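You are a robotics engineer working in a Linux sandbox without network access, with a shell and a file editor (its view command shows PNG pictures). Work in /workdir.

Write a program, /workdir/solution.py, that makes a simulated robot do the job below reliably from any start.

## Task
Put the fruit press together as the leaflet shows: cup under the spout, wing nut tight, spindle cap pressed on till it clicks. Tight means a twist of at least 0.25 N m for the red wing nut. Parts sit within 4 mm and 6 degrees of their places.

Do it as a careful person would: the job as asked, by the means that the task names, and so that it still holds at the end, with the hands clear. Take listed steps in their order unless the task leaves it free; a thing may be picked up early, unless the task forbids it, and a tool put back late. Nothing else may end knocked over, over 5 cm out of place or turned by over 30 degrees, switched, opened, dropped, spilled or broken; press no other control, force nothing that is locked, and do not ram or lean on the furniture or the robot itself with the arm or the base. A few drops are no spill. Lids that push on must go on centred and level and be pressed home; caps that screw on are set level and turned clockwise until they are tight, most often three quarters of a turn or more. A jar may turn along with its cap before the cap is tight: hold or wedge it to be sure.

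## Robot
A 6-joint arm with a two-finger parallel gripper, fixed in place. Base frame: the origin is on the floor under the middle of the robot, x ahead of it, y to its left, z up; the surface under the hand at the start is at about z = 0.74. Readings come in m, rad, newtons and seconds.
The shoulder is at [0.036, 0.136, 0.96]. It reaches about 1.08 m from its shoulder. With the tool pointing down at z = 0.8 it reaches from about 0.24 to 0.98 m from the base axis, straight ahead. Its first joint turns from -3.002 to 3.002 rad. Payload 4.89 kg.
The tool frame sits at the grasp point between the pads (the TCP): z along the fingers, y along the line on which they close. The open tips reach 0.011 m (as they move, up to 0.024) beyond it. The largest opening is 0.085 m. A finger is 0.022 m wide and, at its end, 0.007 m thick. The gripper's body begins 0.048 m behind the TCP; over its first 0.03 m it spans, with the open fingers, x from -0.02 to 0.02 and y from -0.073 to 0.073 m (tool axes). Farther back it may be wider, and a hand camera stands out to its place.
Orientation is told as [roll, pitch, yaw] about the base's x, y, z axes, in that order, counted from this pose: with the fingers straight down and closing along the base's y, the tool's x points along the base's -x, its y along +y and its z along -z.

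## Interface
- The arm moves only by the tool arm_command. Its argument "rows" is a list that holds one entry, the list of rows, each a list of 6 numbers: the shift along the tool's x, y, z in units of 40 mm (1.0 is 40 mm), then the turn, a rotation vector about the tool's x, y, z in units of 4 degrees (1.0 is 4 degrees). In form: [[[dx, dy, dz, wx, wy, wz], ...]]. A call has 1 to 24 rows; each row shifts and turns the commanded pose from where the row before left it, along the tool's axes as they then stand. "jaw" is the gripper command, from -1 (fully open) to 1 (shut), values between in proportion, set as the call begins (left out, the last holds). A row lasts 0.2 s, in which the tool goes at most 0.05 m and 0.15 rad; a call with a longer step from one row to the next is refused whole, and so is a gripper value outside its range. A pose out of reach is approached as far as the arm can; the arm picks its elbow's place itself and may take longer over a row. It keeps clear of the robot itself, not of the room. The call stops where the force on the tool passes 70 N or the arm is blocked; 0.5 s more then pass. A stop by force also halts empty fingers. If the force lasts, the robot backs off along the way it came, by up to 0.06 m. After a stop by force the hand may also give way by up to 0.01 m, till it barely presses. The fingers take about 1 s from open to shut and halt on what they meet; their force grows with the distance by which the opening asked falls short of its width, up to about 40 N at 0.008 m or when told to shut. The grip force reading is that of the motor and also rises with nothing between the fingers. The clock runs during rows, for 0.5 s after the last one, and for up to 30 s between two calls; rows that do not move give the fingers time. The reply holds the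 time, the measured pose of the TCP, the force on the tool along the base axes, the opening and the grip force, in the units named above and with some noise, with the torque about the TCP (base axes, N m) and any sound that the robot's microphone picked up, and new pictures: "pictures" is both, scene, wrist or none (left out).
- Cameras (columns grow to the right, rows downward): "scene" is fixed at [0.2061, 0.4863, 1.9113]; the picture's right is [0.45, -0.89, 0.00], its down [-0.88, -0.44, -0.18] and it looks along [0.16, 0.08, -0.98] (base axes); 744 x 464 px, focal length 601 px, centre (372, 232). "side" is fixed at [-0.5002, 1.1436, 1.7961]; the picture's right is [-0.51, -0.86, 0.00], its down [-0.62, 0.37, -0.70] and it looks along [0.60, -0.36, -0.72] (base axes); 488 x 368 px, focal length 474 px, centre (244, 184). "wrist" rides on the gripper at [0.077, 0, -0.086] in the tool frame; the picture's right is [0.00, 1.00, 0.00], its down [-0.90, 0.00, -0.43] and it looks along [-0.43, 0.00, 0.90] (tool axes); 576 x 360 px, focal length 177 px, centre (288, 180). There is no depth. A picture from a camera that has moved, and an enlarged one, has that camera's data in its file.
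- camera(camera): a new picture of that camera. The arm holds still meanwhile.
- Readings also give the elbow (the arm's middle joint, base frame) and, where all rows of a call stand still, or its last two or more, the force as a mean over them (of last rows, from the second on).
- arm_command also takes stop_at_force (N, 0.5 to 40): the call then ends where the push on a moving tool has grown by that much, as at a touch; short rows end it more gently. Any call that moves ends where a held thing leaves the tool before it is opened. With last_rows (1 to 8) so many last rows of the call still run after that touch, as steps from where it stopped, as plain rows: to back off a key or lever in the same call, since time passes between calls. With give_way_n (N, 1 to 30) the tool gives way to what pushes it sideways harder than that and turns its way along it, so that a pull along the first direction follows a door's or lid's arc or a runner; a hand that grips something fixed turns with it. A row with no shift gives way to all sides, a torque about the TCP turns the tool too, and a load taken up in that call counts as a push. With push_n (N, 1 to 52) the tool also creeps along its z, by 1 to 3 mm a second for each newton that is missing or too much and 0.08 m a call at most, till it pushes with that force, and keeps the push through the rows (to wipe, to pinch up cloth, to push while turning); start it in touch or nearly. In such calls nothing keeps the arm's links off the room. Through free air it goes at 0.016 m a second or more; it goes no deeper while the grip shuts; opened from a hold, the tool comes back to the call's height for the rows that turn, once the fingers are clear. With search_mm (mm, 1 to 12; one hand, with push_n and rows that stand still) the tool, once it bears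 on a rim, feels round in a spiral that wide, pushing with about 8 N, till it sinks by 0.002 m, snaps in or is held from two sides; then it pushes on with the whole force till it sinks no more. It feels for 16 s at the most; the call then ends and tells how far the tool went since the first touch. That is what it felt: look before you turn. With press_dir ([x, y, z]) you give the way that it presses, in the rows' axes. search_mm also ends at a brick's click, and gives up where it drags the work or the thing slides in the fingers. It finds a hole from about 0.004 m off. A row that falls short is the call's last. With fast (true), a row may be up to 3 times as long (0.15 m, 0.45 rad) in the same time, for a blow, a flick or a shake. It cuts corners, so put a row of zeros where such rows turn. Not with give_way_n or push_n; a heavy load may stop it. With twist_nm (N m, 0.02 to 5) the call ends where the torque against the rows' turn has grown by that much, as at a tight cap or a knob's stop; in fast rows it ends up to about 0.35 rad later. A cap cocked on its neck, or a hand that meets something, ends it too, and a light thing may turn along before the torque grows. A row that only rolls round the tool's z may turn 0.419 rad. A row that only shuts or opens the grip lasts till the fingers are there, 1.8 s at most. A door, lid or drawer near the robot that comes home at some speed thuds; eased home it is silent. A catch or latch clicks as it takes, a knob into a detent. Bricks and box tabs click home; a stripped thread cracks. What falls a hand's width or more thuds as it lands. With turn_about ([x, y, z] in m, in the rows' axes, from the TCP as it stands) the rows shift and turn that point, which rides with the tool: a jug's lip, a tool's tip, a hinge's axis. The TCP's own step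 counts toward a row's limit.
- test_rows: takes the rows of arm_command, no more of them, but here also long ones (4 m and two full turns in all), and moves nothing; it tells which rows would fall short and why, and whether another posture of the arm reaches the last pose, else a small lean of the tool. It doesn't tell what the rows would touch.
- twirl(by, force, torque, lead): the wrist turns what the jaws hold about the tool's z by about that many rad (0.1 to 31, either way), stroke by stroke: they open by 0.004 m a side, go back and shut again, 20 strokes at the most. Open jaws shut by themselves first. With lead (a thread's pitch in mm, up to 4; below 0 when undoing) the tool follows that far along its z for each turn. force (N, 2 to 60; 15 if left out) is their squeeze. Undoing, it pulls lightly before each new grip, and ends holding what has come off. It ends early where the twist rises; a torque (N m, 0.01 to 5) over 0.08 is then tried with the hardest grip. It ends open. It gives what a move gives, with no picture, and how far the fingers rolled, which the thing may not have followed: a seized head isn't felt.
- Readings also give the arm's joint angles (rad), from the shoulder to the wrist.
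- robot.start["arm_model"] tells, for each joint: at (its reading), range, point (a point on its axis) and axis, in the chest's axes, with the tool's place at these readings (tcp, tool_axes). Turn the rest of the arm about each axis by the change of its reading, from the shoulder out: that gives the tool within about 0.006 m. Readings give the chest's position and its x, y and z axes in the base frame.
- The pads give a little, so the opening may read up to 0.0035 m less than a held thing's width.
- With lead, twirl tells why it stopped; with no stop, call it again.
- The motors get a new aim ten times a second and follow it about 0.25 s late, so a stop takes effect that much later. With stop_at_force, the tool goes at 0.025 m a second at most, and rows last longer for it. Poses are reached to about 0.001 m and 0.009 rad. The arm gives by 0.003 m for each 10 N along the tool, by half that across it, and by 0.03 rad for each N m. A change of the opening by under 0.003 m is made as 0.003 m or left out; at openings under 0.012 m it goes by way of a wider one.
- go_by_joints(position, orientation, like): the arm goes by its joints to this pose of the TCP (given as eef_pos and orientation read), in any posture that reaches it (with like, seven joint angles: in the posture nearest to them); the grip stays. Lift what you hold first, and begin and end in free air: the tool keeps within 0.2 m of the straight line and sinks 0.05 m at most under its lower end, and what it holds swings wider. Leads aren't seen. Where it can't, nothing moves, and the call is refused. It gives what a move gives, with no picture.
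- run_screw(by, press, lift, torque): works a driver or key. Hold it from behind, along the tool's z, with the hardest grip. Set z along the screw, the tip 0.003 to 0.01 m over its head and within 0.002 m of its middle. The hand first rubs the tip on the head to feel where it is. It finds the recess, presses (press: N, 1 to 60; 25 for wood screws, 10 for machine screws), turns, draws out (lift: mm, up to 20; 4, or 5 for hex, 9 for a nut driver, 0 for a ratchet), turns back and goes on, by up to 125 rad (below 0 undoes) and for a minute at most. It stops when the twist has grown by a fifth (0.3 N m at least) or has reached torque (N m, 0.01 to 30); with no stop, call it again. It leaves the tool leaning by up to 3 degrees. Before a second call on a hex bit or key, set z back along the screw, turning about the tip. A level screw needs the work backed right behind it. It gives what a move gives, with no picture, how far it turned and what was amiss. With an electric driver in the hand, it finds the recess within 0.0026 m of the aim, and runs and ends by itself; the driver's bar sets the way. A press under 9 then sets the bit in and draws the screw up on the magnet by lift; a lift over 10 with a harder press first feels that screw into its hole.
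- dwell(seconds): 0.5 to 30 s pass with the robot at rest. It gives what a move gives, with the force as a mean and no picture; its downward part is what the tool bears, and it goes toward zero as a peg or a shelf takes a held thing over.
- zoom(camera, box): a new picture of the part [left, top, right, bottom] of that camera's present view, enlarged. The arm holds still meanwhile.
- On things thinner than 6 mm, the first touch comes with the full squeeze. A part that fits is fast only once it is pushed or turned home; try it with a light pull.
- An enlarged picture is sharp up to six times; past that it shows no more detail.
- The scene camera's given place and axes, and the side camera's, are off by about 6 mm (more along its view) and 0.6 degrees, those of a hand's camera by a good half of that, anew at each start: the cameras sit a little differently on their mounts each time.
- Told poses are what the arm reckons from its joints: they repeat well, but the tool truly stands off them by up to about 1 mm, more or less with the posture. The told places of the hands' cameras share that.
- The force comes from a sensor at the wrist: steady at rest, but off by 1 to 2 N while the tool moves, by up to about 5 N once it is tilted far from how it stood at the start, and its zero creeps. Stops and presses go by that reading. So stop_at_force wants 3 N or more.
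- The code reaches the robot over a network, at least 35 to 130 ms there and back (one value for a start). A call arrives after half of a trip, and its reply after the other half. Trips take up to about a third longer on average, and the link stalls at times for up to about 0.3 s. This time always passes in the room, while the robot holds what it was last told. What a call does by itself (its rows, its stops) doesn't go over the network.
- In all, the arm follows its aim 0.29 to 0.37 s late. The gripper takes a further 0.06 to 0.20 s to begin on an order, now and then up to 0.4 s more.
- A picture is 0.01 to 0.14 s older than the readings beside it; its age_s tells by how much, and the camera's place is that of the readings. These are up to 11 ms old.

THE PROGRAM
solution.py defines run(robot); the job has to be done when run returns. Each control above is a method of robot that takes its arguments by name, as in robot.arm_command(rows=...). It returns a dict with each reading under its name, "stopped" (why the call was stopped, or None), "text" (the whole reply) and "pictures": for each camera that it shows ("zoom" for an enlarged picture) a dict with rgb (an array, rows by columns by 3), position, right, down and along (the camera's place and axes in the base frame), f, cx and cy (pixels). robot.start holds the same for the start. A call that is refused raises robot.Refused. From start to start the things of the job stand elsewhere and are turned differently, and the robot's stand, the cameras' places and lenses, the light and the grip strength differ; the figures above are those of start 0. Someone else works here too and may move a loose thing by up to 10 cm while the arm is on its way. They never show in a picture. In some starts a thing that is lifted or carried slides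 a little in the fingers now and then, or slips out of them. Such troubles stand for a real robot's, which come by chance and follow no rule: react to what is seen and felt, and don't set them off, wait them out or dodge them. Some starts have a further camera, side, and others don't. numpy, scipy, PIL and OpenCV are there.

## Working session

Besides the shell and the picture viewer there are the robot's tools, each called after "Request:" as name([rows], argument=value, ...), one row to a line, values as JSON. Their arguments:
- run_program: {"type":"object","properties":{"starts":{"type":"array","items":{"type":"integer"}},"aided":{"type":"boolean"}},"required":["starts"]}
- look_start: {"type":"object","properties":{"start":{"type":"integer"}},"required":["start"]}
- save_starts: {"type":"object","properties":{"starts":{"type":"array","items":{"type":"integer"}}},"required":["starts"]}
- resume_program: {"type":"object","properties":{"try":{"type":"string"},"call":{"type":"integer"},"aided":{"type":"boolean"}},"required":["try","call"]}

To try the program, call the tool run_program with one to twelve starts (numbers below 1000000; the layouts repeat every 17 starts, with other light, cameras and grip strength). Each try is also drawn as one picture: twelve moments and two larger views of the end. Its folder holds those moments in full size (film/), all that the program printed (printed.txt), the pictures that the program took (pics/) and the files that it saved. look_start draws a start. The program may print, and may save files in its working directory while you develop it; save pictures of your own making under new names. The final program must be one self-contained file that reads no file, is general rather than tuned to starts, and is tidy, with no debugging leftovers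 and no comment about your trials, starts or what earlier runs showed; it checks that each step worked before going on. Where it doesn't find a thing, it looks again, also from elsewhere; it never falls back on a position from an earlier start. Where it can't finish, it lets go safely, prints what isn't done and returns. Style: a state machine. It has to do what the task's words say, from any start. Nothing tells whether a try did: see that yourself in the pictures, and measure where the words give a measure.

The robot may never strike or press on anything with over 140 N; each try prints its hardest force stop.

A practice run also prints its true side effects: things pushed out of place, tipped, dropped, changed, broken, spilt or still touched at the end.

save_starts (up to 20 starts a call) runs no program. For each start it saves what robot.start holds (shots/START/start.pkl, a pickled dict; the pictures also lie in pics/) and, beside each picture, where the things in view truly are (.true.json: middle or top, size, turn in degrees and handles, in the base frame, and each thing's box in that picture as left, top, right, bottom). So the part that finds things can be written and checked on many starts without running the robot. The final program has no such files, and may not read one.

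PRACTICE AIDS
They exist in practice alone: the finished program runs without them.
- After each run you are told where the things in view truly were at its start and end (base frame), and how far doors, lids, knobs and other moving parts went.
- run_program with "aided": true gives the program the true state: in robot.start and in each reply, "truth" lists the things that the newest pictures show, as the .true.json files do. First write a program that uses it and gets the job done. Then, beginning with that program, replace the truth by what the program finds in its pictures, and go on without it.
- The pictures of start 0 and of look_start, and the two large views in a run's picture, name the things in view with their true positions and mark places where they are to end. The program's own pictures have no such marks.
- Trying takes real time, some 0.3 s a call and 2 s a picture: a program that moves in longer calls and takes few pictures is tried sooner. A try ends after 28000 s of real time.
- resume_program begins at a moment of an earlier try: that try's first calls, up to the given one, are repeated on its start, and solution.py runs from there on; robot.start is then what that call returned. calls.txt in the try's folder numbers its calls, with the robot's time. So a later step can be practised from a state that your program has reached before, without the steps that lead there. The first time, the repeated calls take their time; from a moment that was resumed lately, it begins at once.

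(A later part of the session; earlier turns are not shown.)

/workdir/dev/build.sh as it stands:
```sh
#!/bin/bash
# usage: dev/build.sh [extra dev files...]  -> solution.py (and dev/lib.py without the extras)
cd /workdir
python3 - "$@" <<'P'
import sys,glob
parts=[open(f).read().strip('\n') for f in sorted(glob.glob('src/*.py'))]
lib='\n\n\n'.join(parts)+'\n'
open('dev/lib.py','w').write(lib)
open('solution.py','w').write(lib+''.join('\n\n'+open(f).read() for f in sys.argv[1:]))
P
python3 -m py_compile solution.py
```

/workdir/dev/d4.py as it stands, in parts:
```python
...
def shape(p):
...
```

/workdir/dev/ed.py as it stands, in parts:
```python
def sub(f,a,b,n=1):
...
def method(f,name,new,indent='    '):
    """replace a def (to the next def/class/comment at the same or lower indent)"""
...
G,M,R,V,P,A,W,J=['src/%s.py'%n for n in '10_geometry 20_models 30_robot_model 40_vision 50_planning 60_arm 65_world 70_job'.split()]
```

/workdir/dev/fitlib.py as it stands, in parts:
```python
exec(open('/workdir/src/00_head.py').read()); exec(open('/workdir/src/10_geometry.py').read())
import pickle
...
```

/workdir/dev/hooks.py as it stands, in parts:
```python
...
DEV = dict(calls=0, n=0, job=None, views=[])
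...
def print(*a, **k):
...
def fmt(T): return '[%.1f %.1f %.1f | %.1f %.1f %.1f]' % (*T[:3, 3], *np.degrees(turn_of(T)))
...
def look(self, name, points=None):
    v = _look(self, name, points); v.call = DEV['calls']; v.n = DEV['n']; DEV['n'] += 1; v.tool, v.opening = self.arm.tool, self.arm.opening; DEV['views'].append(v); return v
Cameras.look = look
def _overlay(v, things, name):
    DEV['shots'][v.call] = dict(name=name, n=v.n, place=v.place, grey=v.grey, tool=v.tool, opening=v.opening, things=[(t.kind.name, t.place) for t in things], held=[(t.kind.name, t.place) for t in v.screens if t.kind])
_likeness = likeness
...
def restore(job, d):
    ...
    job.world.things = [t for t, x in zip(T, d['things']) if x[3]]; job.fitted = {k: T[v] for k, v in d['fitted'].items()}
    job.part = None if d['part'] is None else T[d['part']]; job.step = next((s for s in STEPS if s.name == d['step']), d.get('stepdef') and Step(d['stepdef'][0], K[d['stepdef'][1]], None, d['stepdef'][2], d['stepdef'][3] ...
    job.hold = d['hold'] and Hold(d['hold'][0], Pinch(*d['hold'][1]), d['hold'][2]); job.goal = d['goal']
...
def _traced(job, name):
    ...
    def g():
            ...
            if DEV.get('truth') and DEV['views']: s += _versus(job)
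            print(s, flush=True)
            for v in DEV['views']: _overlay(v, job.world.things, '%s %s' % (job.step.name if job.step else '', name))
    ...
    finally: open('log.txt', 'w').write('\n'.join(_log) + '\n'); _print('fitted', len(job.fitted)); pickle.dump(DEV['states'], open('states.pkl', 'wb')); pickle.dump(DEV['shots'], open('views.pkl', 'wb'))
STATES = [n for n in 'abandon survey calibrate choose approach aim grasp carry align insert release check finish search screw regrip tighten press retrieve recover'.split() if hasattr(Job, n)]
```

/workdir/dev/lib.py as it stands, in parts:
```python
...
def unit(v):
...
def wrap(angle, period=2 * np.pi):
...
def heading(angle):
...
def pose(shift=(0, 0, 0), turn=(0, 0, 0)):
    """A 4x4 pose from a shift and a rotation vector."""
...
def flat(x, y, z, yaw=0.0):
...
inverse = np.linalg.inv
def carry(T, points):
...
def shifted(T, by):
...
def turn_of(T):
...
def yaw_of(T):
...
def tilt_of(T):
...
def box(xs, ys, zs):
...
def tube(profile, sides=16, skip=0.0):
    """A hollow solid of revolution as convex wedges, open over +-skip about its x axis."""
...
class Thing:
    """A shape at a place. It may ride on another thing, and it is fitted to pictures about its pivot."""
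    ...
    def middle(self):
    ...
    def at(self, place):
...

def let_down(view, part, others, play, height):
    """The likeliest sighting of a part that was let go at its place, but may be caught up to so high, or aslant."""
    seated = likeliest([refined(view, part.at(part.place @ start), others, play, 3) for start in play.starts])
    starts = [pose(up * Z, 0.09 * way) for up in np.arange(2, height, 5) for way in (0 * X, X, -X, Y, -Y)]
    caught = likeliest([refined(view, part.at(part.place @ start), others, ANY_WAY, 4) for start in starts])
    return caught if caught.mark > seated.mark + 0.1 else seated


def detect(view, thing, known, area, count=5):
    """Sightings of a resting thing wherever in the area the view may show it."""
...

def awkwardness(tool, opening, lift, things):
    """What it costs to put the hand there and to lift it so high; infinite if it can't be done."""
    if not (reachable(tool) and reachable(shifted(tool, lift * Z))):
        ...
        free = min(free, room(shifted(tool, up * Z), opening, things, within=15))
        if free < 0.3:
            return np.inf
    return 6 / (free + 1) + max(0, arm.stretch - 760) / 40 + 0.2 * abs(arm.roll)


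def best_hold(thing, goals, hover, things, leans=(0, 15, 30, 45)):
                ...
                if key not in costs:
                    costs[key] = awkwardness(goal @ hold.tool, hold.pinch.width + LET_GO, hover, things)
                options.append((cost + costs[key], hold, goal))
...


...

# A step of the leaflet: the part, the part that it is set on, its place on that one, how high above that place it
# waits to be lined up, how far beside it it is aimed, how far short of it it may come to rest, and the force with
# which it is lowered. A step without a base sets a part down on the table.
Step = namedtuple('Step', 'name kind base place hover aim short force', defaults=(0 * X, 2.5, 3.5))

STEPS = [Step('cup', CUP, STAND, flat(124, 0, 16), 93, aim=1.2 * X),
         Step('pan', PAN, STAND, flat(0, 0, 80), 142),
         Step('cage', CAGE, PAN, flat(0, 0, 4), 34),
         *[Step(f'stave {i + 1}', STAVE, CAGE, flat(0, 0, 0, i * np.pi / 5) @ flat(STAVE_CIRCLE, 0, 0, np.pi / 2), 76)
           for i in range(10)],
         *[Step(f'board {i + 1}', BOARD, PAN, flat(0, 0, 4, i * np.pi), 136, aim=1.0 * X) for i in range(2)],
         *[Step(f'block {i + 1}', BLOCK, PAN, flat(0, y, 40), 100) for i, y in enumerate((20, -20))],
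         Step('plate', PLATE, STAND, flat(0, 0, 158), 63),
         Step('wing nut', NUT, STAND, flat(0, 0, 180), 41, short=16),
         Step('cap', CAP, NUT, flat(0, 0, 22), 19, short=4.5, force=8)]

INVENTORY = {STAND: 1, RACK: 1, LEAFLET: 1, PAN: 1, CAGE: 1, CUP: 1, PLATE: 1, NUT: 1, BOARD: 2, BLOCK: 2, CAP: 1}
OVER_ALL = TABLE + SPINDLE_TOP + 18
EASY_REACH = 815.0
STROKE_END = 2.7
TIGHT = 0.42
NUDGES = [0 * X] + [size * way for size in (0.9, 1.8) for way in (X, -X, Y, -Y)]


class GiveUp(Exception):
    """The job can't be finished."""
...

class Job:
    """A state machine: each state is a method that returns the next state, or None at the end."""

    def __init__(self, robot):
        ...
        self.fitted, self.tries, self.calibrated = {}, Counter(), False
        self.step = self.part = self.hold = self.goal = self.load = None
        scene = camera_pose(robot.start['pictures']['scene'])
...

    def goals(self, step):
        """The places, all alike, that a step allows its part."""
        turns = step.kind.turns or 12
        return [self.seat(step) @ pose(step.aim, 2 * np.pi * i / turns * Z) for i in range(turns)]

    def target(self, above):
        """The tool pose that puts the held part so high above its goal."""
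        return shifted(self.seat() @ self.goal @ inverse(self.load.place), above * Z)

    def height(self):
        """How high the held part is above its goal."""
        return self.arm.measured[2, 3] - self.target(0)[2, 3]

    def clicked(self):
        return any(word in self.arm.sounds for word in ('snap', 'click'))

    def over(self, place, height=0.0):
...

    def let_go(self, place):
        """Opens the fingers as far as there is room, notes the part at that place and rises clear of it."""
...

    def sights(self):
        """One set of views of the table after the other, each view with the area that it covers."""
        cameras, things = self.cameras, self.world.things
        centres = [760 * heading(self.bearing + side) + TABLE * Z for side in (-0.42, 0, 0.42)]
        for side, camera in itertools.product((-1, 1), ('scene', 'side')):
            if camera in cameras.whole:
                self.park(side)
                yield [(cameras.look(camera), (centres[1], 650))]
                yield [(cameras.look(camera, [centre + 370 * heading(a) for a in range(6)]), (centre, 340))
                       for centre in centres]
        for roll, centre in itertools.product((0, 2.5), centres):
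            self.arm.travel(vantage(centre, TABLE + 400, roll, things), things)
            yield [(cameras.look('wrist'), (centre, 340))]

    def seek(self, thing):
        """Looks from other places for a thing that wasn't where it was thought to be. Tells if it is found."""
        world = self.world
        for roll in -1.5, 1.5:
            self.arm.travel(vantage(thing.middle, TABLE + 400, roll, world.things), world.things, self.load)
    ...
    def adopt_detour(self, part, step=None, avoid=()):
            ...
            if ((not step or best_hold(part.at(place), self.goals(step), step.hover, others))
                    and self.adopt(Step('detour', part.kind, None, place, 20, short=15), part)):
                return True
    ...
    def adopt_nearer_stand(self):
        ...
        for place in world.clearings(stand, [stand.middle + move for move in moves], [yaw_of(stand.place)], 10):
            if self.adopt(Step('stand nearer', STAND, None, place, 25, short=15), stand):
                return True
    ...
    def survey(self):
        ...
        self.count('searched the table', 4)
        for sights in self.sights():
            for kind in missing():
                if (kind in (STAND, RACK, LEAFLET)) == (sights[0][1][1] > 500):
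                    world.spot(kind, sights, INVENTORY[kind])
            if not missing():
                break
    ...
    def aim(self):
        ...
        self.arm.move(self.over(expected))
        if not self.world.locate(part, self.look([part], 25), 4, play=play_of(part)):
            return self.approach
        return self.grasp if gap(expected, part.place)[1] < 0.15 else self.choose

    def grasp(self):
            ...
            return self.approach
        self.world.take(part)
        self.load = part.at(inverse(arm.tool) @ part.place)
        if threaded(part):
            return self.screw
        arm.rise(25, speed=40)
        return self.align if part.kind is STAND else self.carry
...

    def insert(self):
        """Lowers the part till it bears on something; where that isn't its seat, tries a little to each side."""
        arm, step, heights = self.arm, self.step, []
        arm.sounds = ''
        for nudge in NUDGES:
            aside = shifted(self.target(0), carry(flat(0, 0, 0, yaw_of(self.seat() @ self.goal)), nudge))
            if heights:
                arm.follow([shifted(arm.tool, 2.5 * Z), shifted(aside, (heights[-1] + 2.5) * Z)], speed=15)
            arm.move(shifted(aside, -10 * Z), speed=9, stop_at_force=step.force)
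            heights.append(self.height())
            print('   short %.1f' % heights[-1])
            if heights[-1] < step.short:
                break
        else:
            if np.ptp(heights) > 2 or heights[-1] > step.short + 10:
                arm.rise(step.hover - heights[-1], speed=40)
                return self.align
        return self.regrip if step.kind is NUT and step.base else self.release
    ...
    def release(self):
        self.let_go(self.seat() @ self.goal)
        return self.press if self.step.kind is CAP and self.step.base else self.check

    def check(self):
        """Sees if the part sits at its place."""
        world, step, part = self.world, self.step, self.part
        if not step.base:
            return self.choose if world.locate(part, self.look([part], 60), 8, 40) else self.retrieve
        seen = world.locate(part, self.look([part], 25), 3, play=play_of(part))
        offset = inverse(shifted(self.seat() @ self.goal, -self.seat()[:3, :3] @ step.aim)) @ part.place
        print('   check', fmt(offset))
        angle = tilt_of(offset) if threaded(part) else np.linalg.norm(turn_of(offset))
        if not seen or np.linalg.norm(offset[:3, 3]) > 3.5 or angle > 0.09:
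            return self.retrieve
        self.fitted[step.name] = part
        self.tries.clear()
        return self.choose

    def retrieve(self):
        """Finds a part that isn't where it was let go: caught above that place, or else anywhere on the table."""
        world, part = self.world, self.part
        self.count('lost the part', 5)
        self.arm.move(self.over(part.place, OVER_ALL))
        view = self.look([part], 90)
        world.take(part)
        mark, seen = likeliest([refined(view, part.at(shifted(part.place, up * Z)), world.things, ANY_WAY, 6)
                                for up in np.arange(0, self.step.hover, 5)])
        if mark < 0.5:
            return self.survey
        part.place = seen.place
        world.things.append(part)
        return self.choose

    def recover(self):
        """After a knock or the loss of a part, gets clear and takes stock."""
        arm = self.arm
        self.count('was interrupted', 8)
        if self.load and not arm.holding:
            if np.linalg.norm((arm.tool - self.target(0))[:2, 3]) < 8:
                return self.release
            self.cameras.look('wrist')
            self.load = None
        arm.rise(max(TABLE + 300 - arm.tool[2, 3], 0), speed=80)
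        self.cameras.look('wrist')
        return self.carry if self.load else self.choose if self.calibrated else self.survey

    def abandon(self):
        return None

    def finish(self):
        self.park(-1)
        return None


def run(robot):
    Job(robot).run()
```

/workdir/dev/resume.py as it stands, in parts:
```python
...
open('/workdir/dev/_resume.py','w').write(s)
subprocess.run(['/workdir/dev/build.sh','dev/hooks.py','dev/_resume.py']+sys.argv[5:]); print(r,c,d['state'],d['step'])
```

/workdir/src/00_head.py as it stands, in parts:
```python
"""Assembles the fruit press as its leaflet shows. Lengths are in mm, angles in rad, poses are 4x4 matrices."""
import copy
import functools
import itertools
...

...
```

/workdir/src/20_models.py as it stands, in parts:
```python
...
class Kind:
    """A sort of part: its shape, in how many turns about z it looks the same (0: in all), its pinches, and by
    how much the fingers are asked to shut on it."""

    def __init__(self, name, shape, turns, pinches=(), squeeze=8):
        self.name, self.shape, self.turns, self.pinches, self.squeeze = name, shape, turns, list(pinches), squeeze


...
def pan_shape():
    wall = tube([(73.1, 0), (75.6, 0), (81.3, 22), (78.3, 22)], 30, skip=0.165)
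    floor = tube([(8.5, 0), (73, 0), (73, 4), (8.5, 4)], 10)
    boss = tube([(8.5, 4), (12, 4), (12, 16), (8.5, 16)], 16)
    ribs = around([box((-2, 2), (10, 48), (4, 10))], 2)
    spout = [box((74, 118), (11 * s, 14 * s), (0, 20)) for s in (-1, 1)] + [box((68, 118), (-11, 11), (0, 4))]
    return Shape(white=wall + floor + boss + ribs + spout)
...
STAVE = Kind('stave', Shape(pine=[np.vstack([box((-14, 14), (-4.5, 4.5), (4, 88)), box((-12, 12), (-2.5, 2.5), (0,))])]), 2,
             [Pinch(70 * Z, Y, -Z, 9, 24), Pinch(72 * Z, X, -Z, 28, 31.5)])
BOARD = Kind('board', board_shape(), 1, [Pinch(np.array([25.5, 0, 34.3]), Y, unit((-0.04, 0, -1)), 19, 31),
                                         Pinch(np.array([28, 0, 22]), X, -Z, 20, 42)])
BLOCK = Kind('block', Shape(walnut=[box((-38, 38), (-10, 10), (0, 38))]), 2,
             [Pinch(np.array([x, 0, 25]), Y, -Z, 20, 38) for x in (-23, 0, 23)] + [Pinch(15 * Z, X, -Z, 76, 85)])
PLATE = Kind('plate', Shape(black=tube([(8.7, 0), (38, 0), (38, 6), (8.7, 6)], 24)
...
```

```bash
cd /workdir/dev && grep -h "leaflet" ../runs/0{07,11,12,16}*/log.txt 2>/dev/null | grep -o "leaflet -\?[0-9]* -\?[0-9]* -\?[0-9]*" | awk '{printf "%.0f@%.0f ", sqrt($2*$2+$3*$3), atan2($3,$2)*57.3}'; echo; python3 - <<'E'
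from truth import *
for r in sorted(glob.glob('/workdir/runs/016*')):
    try: d=state(r,30)
    except Exception: continue
    L=[p for n,p,c,_ in d['things'] if n=='leaflet'][0]; m=carry(L,LEAFLET.shape.middle); print(os.path.basename(r),'bearing %.0f'%np.degrees(d['bearing']),'leaflet mid in bearing frame',carry(flat(0,0,0,-d['bearing']),m)[:2],'yaw %.0f'%np.degrees(wrap(yaw_of(L)-d['bearing'])))
E
cat sc.py | head -30; cat x_short.py
```

```text
1011@61 999@54 945@54 956@44 964@53 1053@57 956@44 990@56 1011@61 1053@57 996@50 997@51 1038@49 1056@52 940@56 934@57 413@103 962@62 952@62 952@62 952@62 952@62 952@62 
016_start0 bearing 56 leaflet mid in bearing frame [1066.06  -30.98] yaw -23
016_start1 bearing 58 leaflet mid in bearing frame [1081.66   23.39] yaw -10
016_start14 bearing 51 leaflet mid in bearing frame [1128.5   106.54] yaw -3
016_start15 bearing 57 leaflet mid in bearing frame [1065.81  -99.82] yaw 2
016_start16 bearing 54 leaflet mid in bearing frame [1120.92  -71.59] yaw 6
016_start3 bearing 52 leaflet mid in bearing frame [1129.19  -16.21] yaw -19
016_start6 bearing 47 leaflet mid in bearing frame [994.82 153.63] yaw -2
016_start8 bearing 57 leaflet mid in bearing frame [354.05 271.52] yaw -11
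016_start9 bearing 50 leaflet mid in bearing frame [1002.95  180.52] yaw -15
from truth import *
from collections import defaultdict
R=defaultdict(list)
for s in '0 1 3 6 8 9 14 15 16'.split():
    r='016_start'+s; V=pickle.load(open(rundir(r)+'/views.pkl','rb')); done=set()
    for c in V:
        n=V[c]['name']
        if not n.endswith(' aim') or n in done or n.split()[0] not in ('cup','pan','cage','stand'): continue
        done.add(n); v,T,H=shot(r,c); k=KINDS[n.split()[0]]; t=[x for x in T if x.kind is k]
        if not t: continue
        t=t[0]; h=t.at(t.place); fit([h],[v],[x for x in T if x is not t],Play(np.array([9,9,9,.1,.1,.1]),[]),(2,1.5,1,1,.7,.5,.5))
        R[k.name].append('%.1f/%.0f(%.2f)'%((h.middle-t.middle)[2],np.linalg.norm(v.eye-t.middle),likeness(v,h,[x for x in T if x is not t])))
for k in R: print(k,*R[k])
v,T,H=shot('016_start9',40); t=[x for x in T if x.kind is PAN]
v2,T2,H=shot('016_start0',41); t2=[x for x in T2 if x.kind is PAN]
grid([overlay(v,t,1.6),overlay(v2,t2,1.6)],2,'/workdir/pics/m1.png')
STEPS[:] = [s for s in STEPS if s.kind not in (CUP, STAVE, CAGE)]
```

```bash
cd /workdir/dev && cat > _e.py <<'E'
from ed import *
# models
sub(M,'''    wall = tube([(73.1, 0), (75.6, 0), (81.3, 22), (78.3, 22)], 30, skip=0.165)
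    floor = tube([(8.5, 0), (73, 0), (73, 4), (8.5, 4)], 10)''','''    wall = tube([(72.9, 0), (76.1, 0), (81.7, 22), (78.5, 22)], 30, skip=0.165)
    floor = tube([(8.5, 0), (74.6, 0), (74.6, 4), (8.5, 4)], 16)''')
sub(M,"box((74, 118), (11 * s, 14 * s), (0, 20)) for s in (-1, 1)] + [box((68, 118)","box((74, 118.5), (11 * s, 14 * s), (0, 20)) for s in (-1, 1)] + [box((68, 118.5)")
sub(M,"Pinch(np.array([25.5, 0, 34.3]), Y, unit((-0.04, 0, -1)), 19, 31)","Pinch(np.array([22.5, 0, 34.3]), Y, unit((-0.06, 0, -1)), 19, 31)")
sub(M,'''    """A sort of part: its shape, in how many turns about z it looks the same (0: in all), its pinches, and by
    how much the fingers are asked to shut on it."""

    def __init__(self, name, shape, turns, pinches=(), squeeze=8):
        self.name, self.shape, self.turns, self.pinches, self.squeeze = name, shape, turns, list(pinches), squeeze
''','''    """A sort of part: its shape, in how many turns about z it looks the same (0: in all), its pinches, by how
    much the fingers are asked to shut on it, and the axes about which it may tip over."""

    def __init__(self, name, shape, turns, pinches=(), squeeze=8, tips=()):
        self.name, self.shape, self.turns, self.pinches, self.squeeze = name, shape, turns, list(pinches), squeeze
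        rests = [np.eye(4)] + [pose(turn=np.pi / 2 * axis) for axis in tips]
        self.rests = [shifted(T, (TABLE - carry(T, shape.corners)[:, 2].min()) * Z) for T in rests]
''')
sub(M,'''             [Pinch(70 * Z, Y, -Z, 9, 24), Pinch(72 * Z, X, -Z, 28, 31.5)])''','''             [Pinch(70 * Z, Y, -Z, 9, 24), Pinch(72 * Z, X, -Z, 28, 31.5)], tips=[X])''')
sub(M,'''[Pinch(15 * Z, X, -Z, 76, 85)])''','''[Pinch(15 * Z, X, -Z, 76, 85)], tips=[X])''')
# vision
method(V,'let_down','''
def let_down(view, part, others, play, height):
    """The likeliest sighting of a part that was let go at its place, but may be caught up to so high, or aslant."""
    seated = likeliest([refined(view, part.at(part.place @ start), others, play, 3) for start in play.starts])
    starts = [pose(up * Z, 0.09 * way) for up in np.arange(2, height, 5) for way in (0 * X, X, -X, Y, -Y)]
    mark, caught = likeliest([refined(view, part.at(part.place @ start), others, ANY_WAY, 4) for start in starts])
    offset = inverse(part.place) @ caught.place
    return Sighting(mark, caught) if mark > seated.mark + 0.17 and (offset[2, 3] > 3.5 or tilt_of(offset) > 0.06) else seated
''',indent='')
# job
s=open('/workdir/'+J).read()
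a=s.index('# A step of the leaflet'); b=s.index('class GiveUp')
s=s[:a]+'''# A step of the leaflet: the part, the part that it is set on, its place on that one, how high above that place it
# waits to be lined up, how far short of it it may come to rest, by how much it is nudged where it catches, how far
# beside its place it is aimed, and the force with which it is lowered. A step without a base sets a part on the table.
Step = namedtuple('Step', 'name kind base place hover short nudge aim force', defaults=(15, 0.9, 0 * X, 5))

STEPS = [Step('cup', CUP, STAND, flat(124, 0, 16), 93, 4, 1.5, aim=1.2 * X),
         Step('pan', PAN, STAND, flat(0, 0, 80), 142, 5),
         Step('cage', CAGE, PAN, flat(0, 0, 4), 34, 5, 1.2),
         *[Step(f'stave {i + 1}', STAVE, CAGE, flat(0, 0, 0, i * np.pi / 5) @ flat(STAVE_CIRCLE, 0, 0, np.pi / 2), 76, 7, 2)
           for i in range(10)],
         *[Step(f'board {i + 1}', BOARD, PAN, flat(0, 0, 4, i * np.pi), 132, 1.5, 1.2, aim=(1, 0, 4)) for i in range(2)],
         *[Step(f'block {i + 1}', BLOCK, PAN, flat(0, y, 40), 100, 3.5, 1.2) for i, y in enumerate((20, -20))],
         Step('plate', PLATE, STAND, flat(0, 0, 158), 63, 6),
         Step('wing nut', NUT, STAND, flat(0, 0, 180), 41, 16),
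         Step('cap', CAP, NUT, flat(0, 0, 22), 19, 4.5, force=8)]

INVENTORY = {STAND: 1, RACK: 1, LEAFLET: 1, PAN: 1, CAGE: 1, CUP: 1, PLATE: 1, NUT: 1, BOARD: 2, BLOCK: 2, CAP: 1}
OVER_ALL = TABLE + SPINDLE_TOP + 18
EASY_REACH = 815.0
LEG = 38.0
STROKE_END = 2.7
TIGHT = 0.42


'''+s[b:]
open('/workdir/'+J,'w').write(s)
sub(J,'''class Job:
''','''def nudges(step):
    """Small shifts and turns of a part that catches, the smallest first."""
    ways = [(1, 0, 0), (-1, 0, 0), (0, 1, 0), (0, -1, 0)] + ([(0, 0, 0.02), (0, 0, -0.02)] if step.kind is PAN else [])
    return [flat(size * x, size * y, 0, size * yaw) for size in (step.nudge, 2 * step.nudge) for x, y, yaw in ways]


class Job:
''')
sub(J,"self.step = self.part = self.hold = self.goal = self.load = None","self.step = self.part = self.hold = self.goal = self.load = self.lost_at = None")
method(J,'goals','''
    def goals(self, step):
        """The places, all alike, at which a step aims its part."""
        turns = step.kind.turns or 12
        return [self.seat(step) @ pose(step.aim, 2 * np.pi * i / turns * Z) for i in range(turns)]

    def home(self):
        """The place at which the part is to end."""
        return self.seat() @ pose(turn=yaw_of(self.goal) * Z)

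    def at_home(self):
        offset = inverse(self.home()) @ self.part.place
        if threaded(self.part):
            return np.linalg.norm(offset[:3, 3]) < 3.5 and tilt_of(offset) < 0.07
        return np.linalg.norm(offset[:3, 3]) < 3.5 and np.linalg.norm(turn_of(offset)) < 0.09
''')
method(J,'target','''
    def target(self, above, aside=np.eye(4)):
        """The tool pose that puts the held part so high above its goal."""
        return shifted(self.seat() @ self.goal @ aside @ inverse(self.load.place), above * Z)
''')
sub(J,'''    def let_go(self, place):''','''    def lower(self, aside):
        """Lowers the part till it bears on something, in legs, between which a picture sets the hand's drift right."""
        while True:
            level = self.height() - LEG
            last = level < 12
            if not self.arm.move(self.target(-12 if last else level, aside), speed=9, stop_at_force=self.step.force) or last:
                print('   short %.1f' % self.height(), fmt(aside))
                return self.height()
            self.cameras.look('wrist')

    def let_go(self, place):''')
method(J,'sights','''
    def sights(self):
        """One set of views of the table after the other, each view with its area, and the kinds to seek in them."""
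        cameras, things = self.cameras, self.world.things
        centres = [760 * heading(self.bearing + side) + TABLE * Z for side in (-0.42, 0, 0.42)]
        parts = [kind for kind in INVENTORY if kind is not LEAFLET]
        for side, camera in itertools.product((-1, 1), ('scene', 'side')):
            if camera in cameras.whole:
                self.park(side)
                whole = cameras.look(camera)
                yield [(whole, (centres[1], 650))], [STAND, RACK]
                yield [(whole, (1070 * heading(self.bearing), 330))], [LEAFLET]
                yield [(cameras.look(camera, [centre + 370 * heading(a) for a in range(6)]), (centre, 340))
                       for centre in centres], parts
        for roll, centre in itertools.product((0, 2.5), centres):
            self.arm.travel(vantage(centre, TABLE + 400, roll, things), things)
            yield [(cameras.look('wrist'), (centre, 340))], parts
''')
sub(J,"Step('detour', part.kind, None, place, 20, short=15)","Step('detour', part.kind, None, place, 20)")
sub(J,"Step('stand nearer', STAND, None, place, 25, short=15)","Step('stand nearer', STAND, None, place, 25)")
sub(J,'''        for sights in self.sights():
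            for kind in missing():
                if (kind in (STAND, RACK, LEAFLET)) == (sights[0][1][1] > 500):
                    world.spot(kind, sights, INVENTORY[kind])
''','''        for sights, kinds in self.sights():
            for kind in missing():
                if kind in kinds:
                    world.spot(kind, sights, INVENTORY[kind])
''')
sub(J,'''        if not self.world.locate(part, self.look([part], 25), 4, play=play_of(part)):
            return self.approach
''','''        if not self.world.locate(part, self.look([part], 25), 4, play=play_of(part)):
            return self.retrieve if part.carrier else self.approach
''')
method(J,'insert','''
    def insert(self):
        """Lowers the part. Where it catches short of its seat, nudges it, and goes on from each nudge that helps."""
        arm, step = self.arm, self.step
        arm.sounds, aside, untried = '', np.eye(4), nudges(step)
        shorts = [self.lower(aside)]
        while shorts[-1] > step.short and untried:
            trial = aside @ untried.pop(0)
            arm.follow([shifted(arm.tool, 5 * Z), self.target(shorts[-1] + 5, trial)], speed=15)
            shorts.append(self.lower(trial))
            if shorts[-1] < min(shorts[:-1]) - 5:
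                aside, untried, shorts = trial, nudges(step), shorts[-1:]
        if shorts[-1] > step.short and (np.ptp(shorts) > 2 or shorts[-1] > step.short + 6):
            arm.rise(step.hover + 20 - shorts[-1], speed=40)
            return self.align
        return self.regrip if step.kind is NUT and step.base else self.release
''')
sub(J,"self.let_go(self.seat() @ self.goal)","self.let_go(self.home())")
method(J,'check','''
    def check(self):
        """Sees if the part sits at its place."""
        world, step, part = self.world, self.step, self.part
        if not step.base:
            return self.choose if world.locate(part, self.look([part], 60), 8, 40) else self.retrieve
        mark, seen = let_down(self.look([part], 25), part, world.without(part), play_of(part), 14)
        part.place = seen.place
        print('   check %.2f' % mark, fmt(inverse(self.home()) @ part.place))
        return self.tick_off if mark > 0.7 * LIKELY and self.at_home() else self.retrieve

    def tick_off(self):
        self.fitted[self.step.name] = self.part
        self.tries.clear()
        return self.choose
''')
method(J,'retrieve','''
    def retrieve(self):
        """Finds a part that has gone astray: at or above its last place, or lying on the table near where it fell."""
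        arm, world, part = self.arm, self.world, self.part
        self.count('lost the part', 8)
        fell = part.at(part.place if self.lost_at is None else self.lost_at)
        others, self.lost_at = world.without(part), None
        world.things[:] = others + [part]
        for roll in 0, 2, -2:
            arm.travel(vantage(fell.middle, max(OVER_ALL, fell.middle[2] + 140), roll, world.things), world.things)
            view = self.look([part, fell], 130)
            last = let_down(view, part, others, play_of(part), self.step.hover if part.carrier else 3)
            lying = [seen for rest in part.kind.rests for seen in detect(view, part.at(rest), others, (fell.middle, 170))]
            mark, seen = likeliest([last] + [s for s in lying if all(s.thing.apart(other, 1) > -3 for other in others)])
            if mark > 1.3 * LIKELY:
                part.place, part.carrier = seen.place, part.carrier if seen is last.thing else None
                done = self.step.base and part.carrier and self.at_home() and part.kind not in (NUT, CAP)
                return self.tick_off if done else self.choose
        world.take(part)
        return self.survey
''')
method(J,'recover','''
    def recover(self):
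        """After a knock or the loss of a part, gets clear and takes stock."""
        arm = self.arm
        self.count('was interrupted', 8)
        if self.load and not arm.holding:
            if np.linalg.norm((arm.tool - self.target(0))[:2, 3]) < 8:
                return self.release
            self.lost_at, self.load = arm.tool @ self.load.place, None
        if self.load and threaded(self.part):
            return self.regrip
        arm.rise(max(TABLE + 300 - arm.tool[2, 3], 0), speed=80)
        if self.lost_at is not None:
            return self.retrieve
        return self.carry if self.load else self.choose if self.calibrated else self.survey
''')
method(J,'abandon','''
    def abandon(self):
        """Sets down what is in the hand where it came from, unless it is on the thread, and lets go."""
        arm = self.arm
        if self.load and arm.holding:
            with contextlib.suppress(Interrupted, self.robot.Refused):
                if not threaded(self.part):
                    origin = self.part.place @ inverse(self.load.place)
                    arm.rise(max(TABLE + 300 - arm.tool[2, 3], 0), speed=60)
                    arm.travel(shifted(origin, 30 * Z), self.world.things, self.load)
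                    arm.move(shifted(origin, -10 * Z), speed=9, stop_at_force=5)
                self.let_go(arm.tool @ self.load.place)
        return self.finish
''')
method(J,'finish','''
    def finish(self):
        """Takes the hand clear of the press and tells what isn't done."""
        with contextlib.suppress(Interrupted, self.robot.Refused):
            self.park(-1)
        undone = [step.name for step in STEPS if step.name not in self.fitted]
        print(f'Not fitted: {", ".join(undone)}.' if undone else 'The press is put together.')
''')
sub(J,'''        self.world.take(part)
        self.load = part.at(inverse(arm.tool) @ part.place)
        if threaded(part):
            return self.screw
''','''        self.world.take(part)
        self.load = part.at(inverse(arm.tool) @ part.place)
        if threaded(part):
            return self.screw
''')
sub('src/00_head.py','import copy\n','import contextlib\nimport copy\n')
sub('dev/hooks.py',"release check finish","release check tick_off finish")
sub('dev/hooks.py',"d['stepdef'][3], short=15)","d['stepdef'][3])")
sub('dev/hooks.py',"held=[(t.kind.name, t.place) for t in v.screens if t.kind])","held=[(t.kind.name, t.place) for t in v.screens if t.kind], truth=v.truth)")
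sub('dev/hooks.py',"v.call = DEV['calls'];","v.truth = DEV.get('truth'); v.call = DEV['calls'];")
sub('dev/hooks.py',"            print(s, flush=True)","            if name != 'tick_off': print(s, flush=True)")
E
python3 _e.py && ./build.sh dev/hooks.py && cat > _t.py <<'E'
from truth import *
import time
for r in ('016_start14','016_start6','016_start16'):
    j=job_at(r); T=j.world.things; pan=[t for t in T if t.kind is PAN][0]
    for st in STEPS[13:15]:
        for b in j.world.all_of(BOARD):
            t0=time.time(); ok=j.adopt(st,b); print(r,st.name,ok,ok and (np.degrees(j.hold.pitch),j.hold.pinch.tip),'%.1fs'%(time.time()-t0),len(j.fitted))
E
python3 _t.py
```

```text
016_start14 board 1 False False 0.4s 13
016_start14 board 1 False False 0.0s 13
016_start14 board 2 True (np.float64(-0.0), array([22.5,  0. , 34.3])) 0.1s 13
016_start14 board 2 False False 0.0s 13
016_start6 board 1 False False 0.1s 13
016_start6 board 1 False False 0.2s 13
016_start6 board 2 False False 0.1s 13
016_start6 board 2 False False 0.2s 13
016_start16 board 1 False False 0.2s 13
016_start16 board 1 False False 0.2s 13
016_start16 board 2 True (np.float64(-0.0), array([22.5,  0. , 34.3])) 0.1s 13
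016_start16 board 2 True (np.float64(-0.0), array([22.5,  0. , 34.3])) 0.1s 13
```

```bash
cd /workdir/dev && cat > _t.py <<'E'
from truth import *
stand=Thing(STAND.shape,flat(0,0,0)); cage=flat(0,0,84)
staves=[Thing(STAVE.shape,cage@s.place) for s in STEPS if s.kind is STAVE]
def hold(x,lean,z=34.3):
    k=Kind('b',BOARD.shape,1,[Pinch(np.array([x,0,z]),Y,unit((-lean,0,-1)),19,31)]); return list(holds(k,[0]))
for up in (0,4):
  for x in (20,21.5,22.5,24):
    s=''
    for lean in (0.03,0.06,0.09,0.13):
        best=[]
        for h in hold(x,lean):
            H=hand_at(flat(1,0,84+up)@h.tool,22.5); best.append((H.apart(stand,15),min(H.apart(t,15) for t in staves)))
        s+=' | %.2f: '%lean+' '.join('%.1f/%.1f'%b for b in best)
    print(up,x,s)
print(fingertip(19))
E
python3 _t.py; grep -h -A12 "board 1 ALIGN" ../runs/013_start4/log.txt | cut -c1-200 | head -14;  grep -h -B6 "board 1 GRASP" ../runs/013_start*/log.txt | grep -E "saf|stop_at|jaw" | cut -c1-200 | head
```

```text
0 20  | 0.03: -0.4/2.4 -0.4/2.4 | 0.06: 2.3/1.0 2.3/1.0 | 0.09: 5.1/-0.6 5.1/-0.6 | 0.13: 5.9/-1.7 5.9/-1.7
0 21.5  | 0.03: 1.0/1.2 1.0/1.2 | 0.06: 3.8/-0.5 3.8/-0.5 | 0.09: 6.5/-1.3 6.5/-1.3 | 0.13: 7.0/-2.6 7.0/-2.6
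0 22.5  | 0.03: 2.0/0.2 2.0/0.2 | 0.06: 4.7/-0.8 4.7/-0.8 | 0.09: 7.5/-2.0 7.5/-2.0 | 0.13: 8.0/-3.2 8.0/-3.2
0 24  | 0.03: 3.4/-0.8 3.4/-0.8 | 0.06: 6.2/-2.0 6.2/-2.0 | 0.09: 8.4/-2.7 8.4/-2.7 | 0.13: 9.1/-4.0 9.1/-4.0
4 20  | 0.03: 0.8/2.4 0.8/2.4 | 0.06: 3.4/1.3 3.4/1.3 | 0.09: 5.9/1.0 5.9/1.0 | 0.13: 5.9/0.0 5.9/0.0
4 21.5  | 0.03: 2.2/1.4 2.2/1.4 | 0.06: 4.9/1.2 4.9/1.2 | 0.09: 6.5/0.3 6.5/0.3 | 0.13: 6.7/-1.2 6.7/-1.2
4 22.5  | 0.03: 3.2/1.4 3.2/1.4 | 0.06: 5.8/0.6 5.8/0.6 | 0.09: 7.5/-0.5 7.5/-0.5 | 0.13: 7.5/-2.0 7.5/-2.0
4 24  | 0.03: 4.6/0.6 4.6/0.6 | 0.06: 7.3/-0.6 7.3/-0.6 | 0.09: 8.6/-1.7 8.6/-1.7 | 0.13: 9.0/-3.2 9.0/-3.2
24.370963910326623
board 1 ALIGN #50-52 cpu0.2 board:0.78 pan:0.65 slide[-0.4 -0.0 1.4 | 0.6 0.3 0.7] Tstand(0.7 -0.3 -0.2 -0 t0) Tboard(0.2 1.2 1.0 -0 t1)
   #53 t142.6 stop_at_force=3.50 z238.7 F [0.0, -0.3, -0.4] M [0.05, -0.01, 0.01] w18.8/20N 
   #54 t148.1 stop_at_force=3.50 z196.6 F [0.4, 0.2, -0.6] M [-0.02, 0.06, 0.0] w18.8/21N 
   #55 t153.6 stop_at_force=3.50 z155.5 F [0.6, 0.3, -0.7] M [-0.02, 0.06, 0.0] w18.8/21N 
   #56 t155.8 stop_at_force=3.50 z144.9 F [0.0, -0.7, 0.0] M [0.08, 0.01, 0.0] w18.8/21N stopped in row 8: touch STOP
   short 1.1
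board 1 INSERT #52-56 cpu0.0
   #57 t156.9 jaw=0.27 z145.0 F [0.1, -0.5, -0.2] M [0.09, 0.02, 0.01] w31.2/0N 
board 1 RELEASE #56-58 cpu0.0
   check [-0.3 -0.2 -0.1 | -0.2 -0.1 0.6]
board 1 CHECK #58-59 cpu0.1 board:0.82 dboard[-0.9 -0.2 -0.1 | -0.2 -0.1 0.6] Tstand(0.7 -0.3 -0.2 -0 t0) Tboard(1.7 1.0 -0.1 0 t0)
board 2 CHOOSE #59-59 cpu0.0 pitch 0 tip [25.5  0.  34.3] roll -2.0/-0.0
   #60 t159.7 jaw=0.27 z175.4 F [0.7, 0.1, -1.1] M [-0.01, 0.07, -0.02] w31.2/0N 
   #100 t237.3 jaw=0.27 z254.2 F [-0.4, -0.2, -0.5] M [0.04, -0.04, 0.04] w30.8/0N 
   #106 t245.6 stop_at_force=4.00 z59.6 F [0.0, -0.2, 0.1] M [0.07, -0.01, 0.03] w30.8/0N stopped in row 6: touch STOP
   #107 t246.9 jaw=0.72 z60.6 F [0.1, -0.3, 2.8] M [-0.03, 0.1, 0.04] w18.7/19N 
   #38 t114.3 jaw=0.27 z153.0 F [-0.5, 0.5, 0.1] M [-0.11, -0.04, 0.01] w30.7/0N 
   #45 t128.0 stop_at_force=4.00 z59.7 F [-1.5, -0.7, 3.4] M [0.02, -0.05, 0.02] w30.7/0N 
   #46 t129.5 jaw=0.72 z60.4 F [-2.1, -0.7, 5.9] M [0.05, -0.2, 0.02] w18.9/29N 
   #39 t113.7 jaw=0.27 z153.3 F [0.0, 0.5, -0.5] M [-0.07, 0.0, -0.02] w30.8/0N 
   #45 t123.9 stop_at_force=4.00 z59.8 F [0.4, -0.3, 2.4] M [0.04, 0.05, 0.01] w30.8/0N 
   #46 t125.8 jaw=0.72 z60.6 F [-0.2, -0.1, 5.2] M [-0.1, 0.12, -0.03] w18.8/21N 
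```

```bash
cd /workdir/dev && cat > _e.py <<'E'
from ed import *
sub(M,"Pinch(np.array([22.5, 0, 34.3]), Y, unit((-0.06, 0, -1)), 19, 31)","Pinch(np.array([20.5, 0, 34.3]), Y, unit((-0.05, 0, -1)), 19, 31)")
E
python3 _e.py; ./build.sh; cat > _t.py <<'E'
from truth import *
T={STAND:Thing(STAND.shape,flat(600,0,740),STAND)}; A=[T[STAND]]
for st in STEPS:
    seat=T[st.base].place@st.place; out={}
    if st.name not in ['stave %d'%i for i in range(2,10)]:
      for h in holds(st.kind,np.radians([-30,-15,0,15,30])):
        for i in range(min(st.kind.turns or 1,2)):
            g=seat@pose(st.aim,2*np.pi*i/(st.kind.turns or 1)*Z)
            f=min(min(hand_at(shifted(g@h.tool,up*Z),h.pinch.width+LET_GO).apart(t,12) for t in A) for up in np.arange(0,st.hover,20))
            k=(h.pinch.width,abs(round(np.degrees(h.pitch)))); out.setdefault(k,[]).append(f)
      print(st.name,'; '.join('w%g p%d: %s'%(*k,np.unique(np.round(v,0 if len(v)>12 else 1))[::-1][:4]) for k,v in sorted(out.items())))
    T[st.kind]=Thing(st.kind.shape,seat,st.kind); A.append(T[st.kind])
E
python3 _t.py
```

```text
cup w55 p0: [12.   1.2 -2.8 -5.6]; w55 p15: [12.  5.  3. -5.]; w55 p30: [12.  3.  2. -3.]
pan w2.7 p0: [10.]; w2.7 p15: [11.]; w2.7 p30: [11.]
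cage w14 p0: [2.]; w14 p15: [4.]; w14 p30: [11. 10.]
stave 1 w9 p0: [4.]; w9 p15: [4.]; w9 p30: [3.9]; w28 p0: [6.3]; w28 p15: [6.]; w28 p30: [6.]
stave 10 w9 p0: [4.]; w9 p15: [4.]; w9 p30: [3.9]; w28 p0: [-4.3]; w28 p15: [-3.7 -4.3]; w28 p30: [-2.6 -4.3]
board 1 w19 p0: [1.3]; w19 p15: [ -4.1 -14.4]; w19 p30: [-5.5 -8.8]; w20 p0: [-12.4]; w20 p15: [-5.1]; w20 p30: [-5.5]
board 2 w19 p0: [1.3]; w19 p15: [ -4.1 -14.4]; w19 p30: [-5.5 -8.8]; w20 p0: [-12.4]; w20 p15: [-5.1]; w20 p30: [-5.5]
block 1 w20 p0: [ 0.6 -5.8]; w20 p15: [ 2. -6.]; w20 p30: [-1. -6.]; w76 p0: [-2.2]; w76 p15: [ -4.3 -12.8]; w76 p30: [-4.2 -8.5]
block 2 w20 p0: [ 0.6 -5.8]; w20 p15: [ 2. -6.]; w20 p30: [-1. -6.]; w76 p0: [-2.2]; w76 p15: [ -4.3 -12.8]; w76 p30: [-4.2 -8.5]
plate w30 p0: [8.9]; w30 p15: [9. 8.]; w30 p30: [9. 8.]
wing nut w32 p0: [4.4]; w32 p15: [4.4]; w32 p30: [4.3]
cap w22 p0: [5.2 3.9]; w22 p15: [5. 4.]; w22 p30: [5.]
```

```bash
cd /workdir/dev && cat > _t.py <<'E'
from truth import *
stand=Thing(STAND.shape,flat(0,0,0)); cage=flat(0,0,84)
staves=[Thing(STAVE.shape,cage@s.place) for s in STEPS if s.kind is STAVE]; other=Thing(BLOCK.shape,flat(0,-20,120))
for z in (25,28):
  for x in (19,21,23,25,27):
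    s=''
    for lean in (0,0.05,0.1,0.17,0.26):
        k=Kind('b',BLOCK.shape,1,[Pinch(np.array([x,0,z]),Y,-Z,20,31)]); best=[]
        for h in holds(k,[lean,-lean]):
            H=[hand_at(flat(0,20,120+up)@h.tool,23.5) for up in (0,10,20,40)]; best.append((min(h.apart(stand,15) for h in H),min(h.apart(t,15) for t in staves for h in H),H[0].apart(other,15)))
        s+=' | %.2f: '%lean+'%.1f/%.1f/%.1f'%max(best,key=min)
    print(z,x,s)
E
python3 _t.py
```

```text
25 19  | 0.00: -3.3/4.8/4.2 | 0.05: -1.1/4.6/4.2 | 0.10: 0.3/4.6/4.2 | 0.17: -0.1/4.6/4.2 | 0.26: -0.6/4.4/4.2
25 21  | 0.00: -1.3/4.6/4.2 | 0.05: 0.9/4.6/4.2 | 0.10: 2.1/4.6/4.2 | 0.17: 1.8/4.2/4.2 | 0.26: 1.4/3.8/4.2
25 23  | 0.00: 0.6/4.6/4.2 | 0.05: 2.9/4.3/4.2 | 0.10: 4.0/4.0/4.2 | 0.17: 3.8/3.5/4.2 | 0.26: 3.3/2.5/4.2
25 25  | 0.00: 2.6/4.0/4.2 | 0.05: 4.9/3.7/4.2 | 0.10: 5.9/3.0/4.2 | 0.17: 5.8/2.2/4.2 | 0.26: 5.2/1.4/4.2
25 27  | 0.00: 4.6/2.9/4.2 | 0.05: 6.5/2.3/4.2 | 0.10: 7.9/2.0/4.2 | 0.17: 7.5/1.2/4.2 | 0.26: 7.1/-0.3/4.2
28 19  | 0.00: -3.0/4.8/4.2 | 0.05: -0.9/4.6/4.2 | 0.10: 0.3/4.6/4.2 | 0.17: -0.1/4.6/4.2 | 0.26: -0.6/4.4/4.2
28 21  | 0.00: -1.0/4.6/4.2 | 0.05: 1.1/4.6/4.2 | 0.10: 2.1/4.6/4.2 | 0.17: 1.6/4.5/4.2 | 0.26: 1.4/4.1/4.2
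28 23  | 0.00: 0.9/4.6/4.2 | 0.05: 3.1/4.4/4.2 | 0.10: 4.1/4.1/4.2 | 0.17: 3.5/3.9/4.2 | 0.26: 3.4/3.3/4.2
28 25  | 0.00: 2.9/4.0/4.2 | 0.05: 4.9/3.7/4.2 | 0.10: 6.1/3.3/4.2 | 0.17: 5.5/2.7/4.2 | 0.26: 5.4/2.0/4.2
28 27  | 0.00: 4.7/2.9/4.2 | 0.05: 6.9/2.5/4.2 | 0.10: 8.1/2.1/4.2 | 0.17: 7.4/1.5/4.2 | 0.26: 7.2/0.5/4.2
```

```bash
cd /workdir/dev && cat > _e.py <<'E'
from ed import *
sub(M,"""[Pinch(np.array([x, 0, 25]), Y, -Z, 20, 38) for x in (-23, 0, 23)] + [Pinch(15 * Z, X, -Z, 76, 85)], tips=[X])""",
"""[Pinch(np.array([23 * s, 0, 25]), Y, unit((-0.08 * s, 0, -1)), 20, 38) for s in (-1, 0, 1)]
             + [Pinch(15 * Z, X, -Z, 76, 85)], tips=[X])""")
sub(P,'''def awkwardness(tool, opening, lift, things):
    """What it costs to put the hand there and to lift it so high; infinite if it can't be done."""''','''def awkwardness(tool, opening, lift, things, tightest=0.3):
    """What it costs to put the hand there and to lift it so high; infinite if it has less room than the tightest."""''')
sub(P,"if free < 0.3:","if free < tightest:")
sub(P,"return 6 / (free + 1) +","return 6 / (max(free, 0) + 1) +")
sub(P,"hold.pinch.width + LET_GO, hover, things)","hold.pinch.width + LET_GO, hover, things, -1.2)")
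sub(J,'''    def tick_off(self):
''','''    def tick_off(self):
        """Notes the step as done. A stave's slot tells its place better than a picture does."""
        if self.part.kind is STAVE:
            self.part.place = self.home()
''')
E
python3 _e.py; ./build.sh dev/hooks.py
```

```text
(no output)
```

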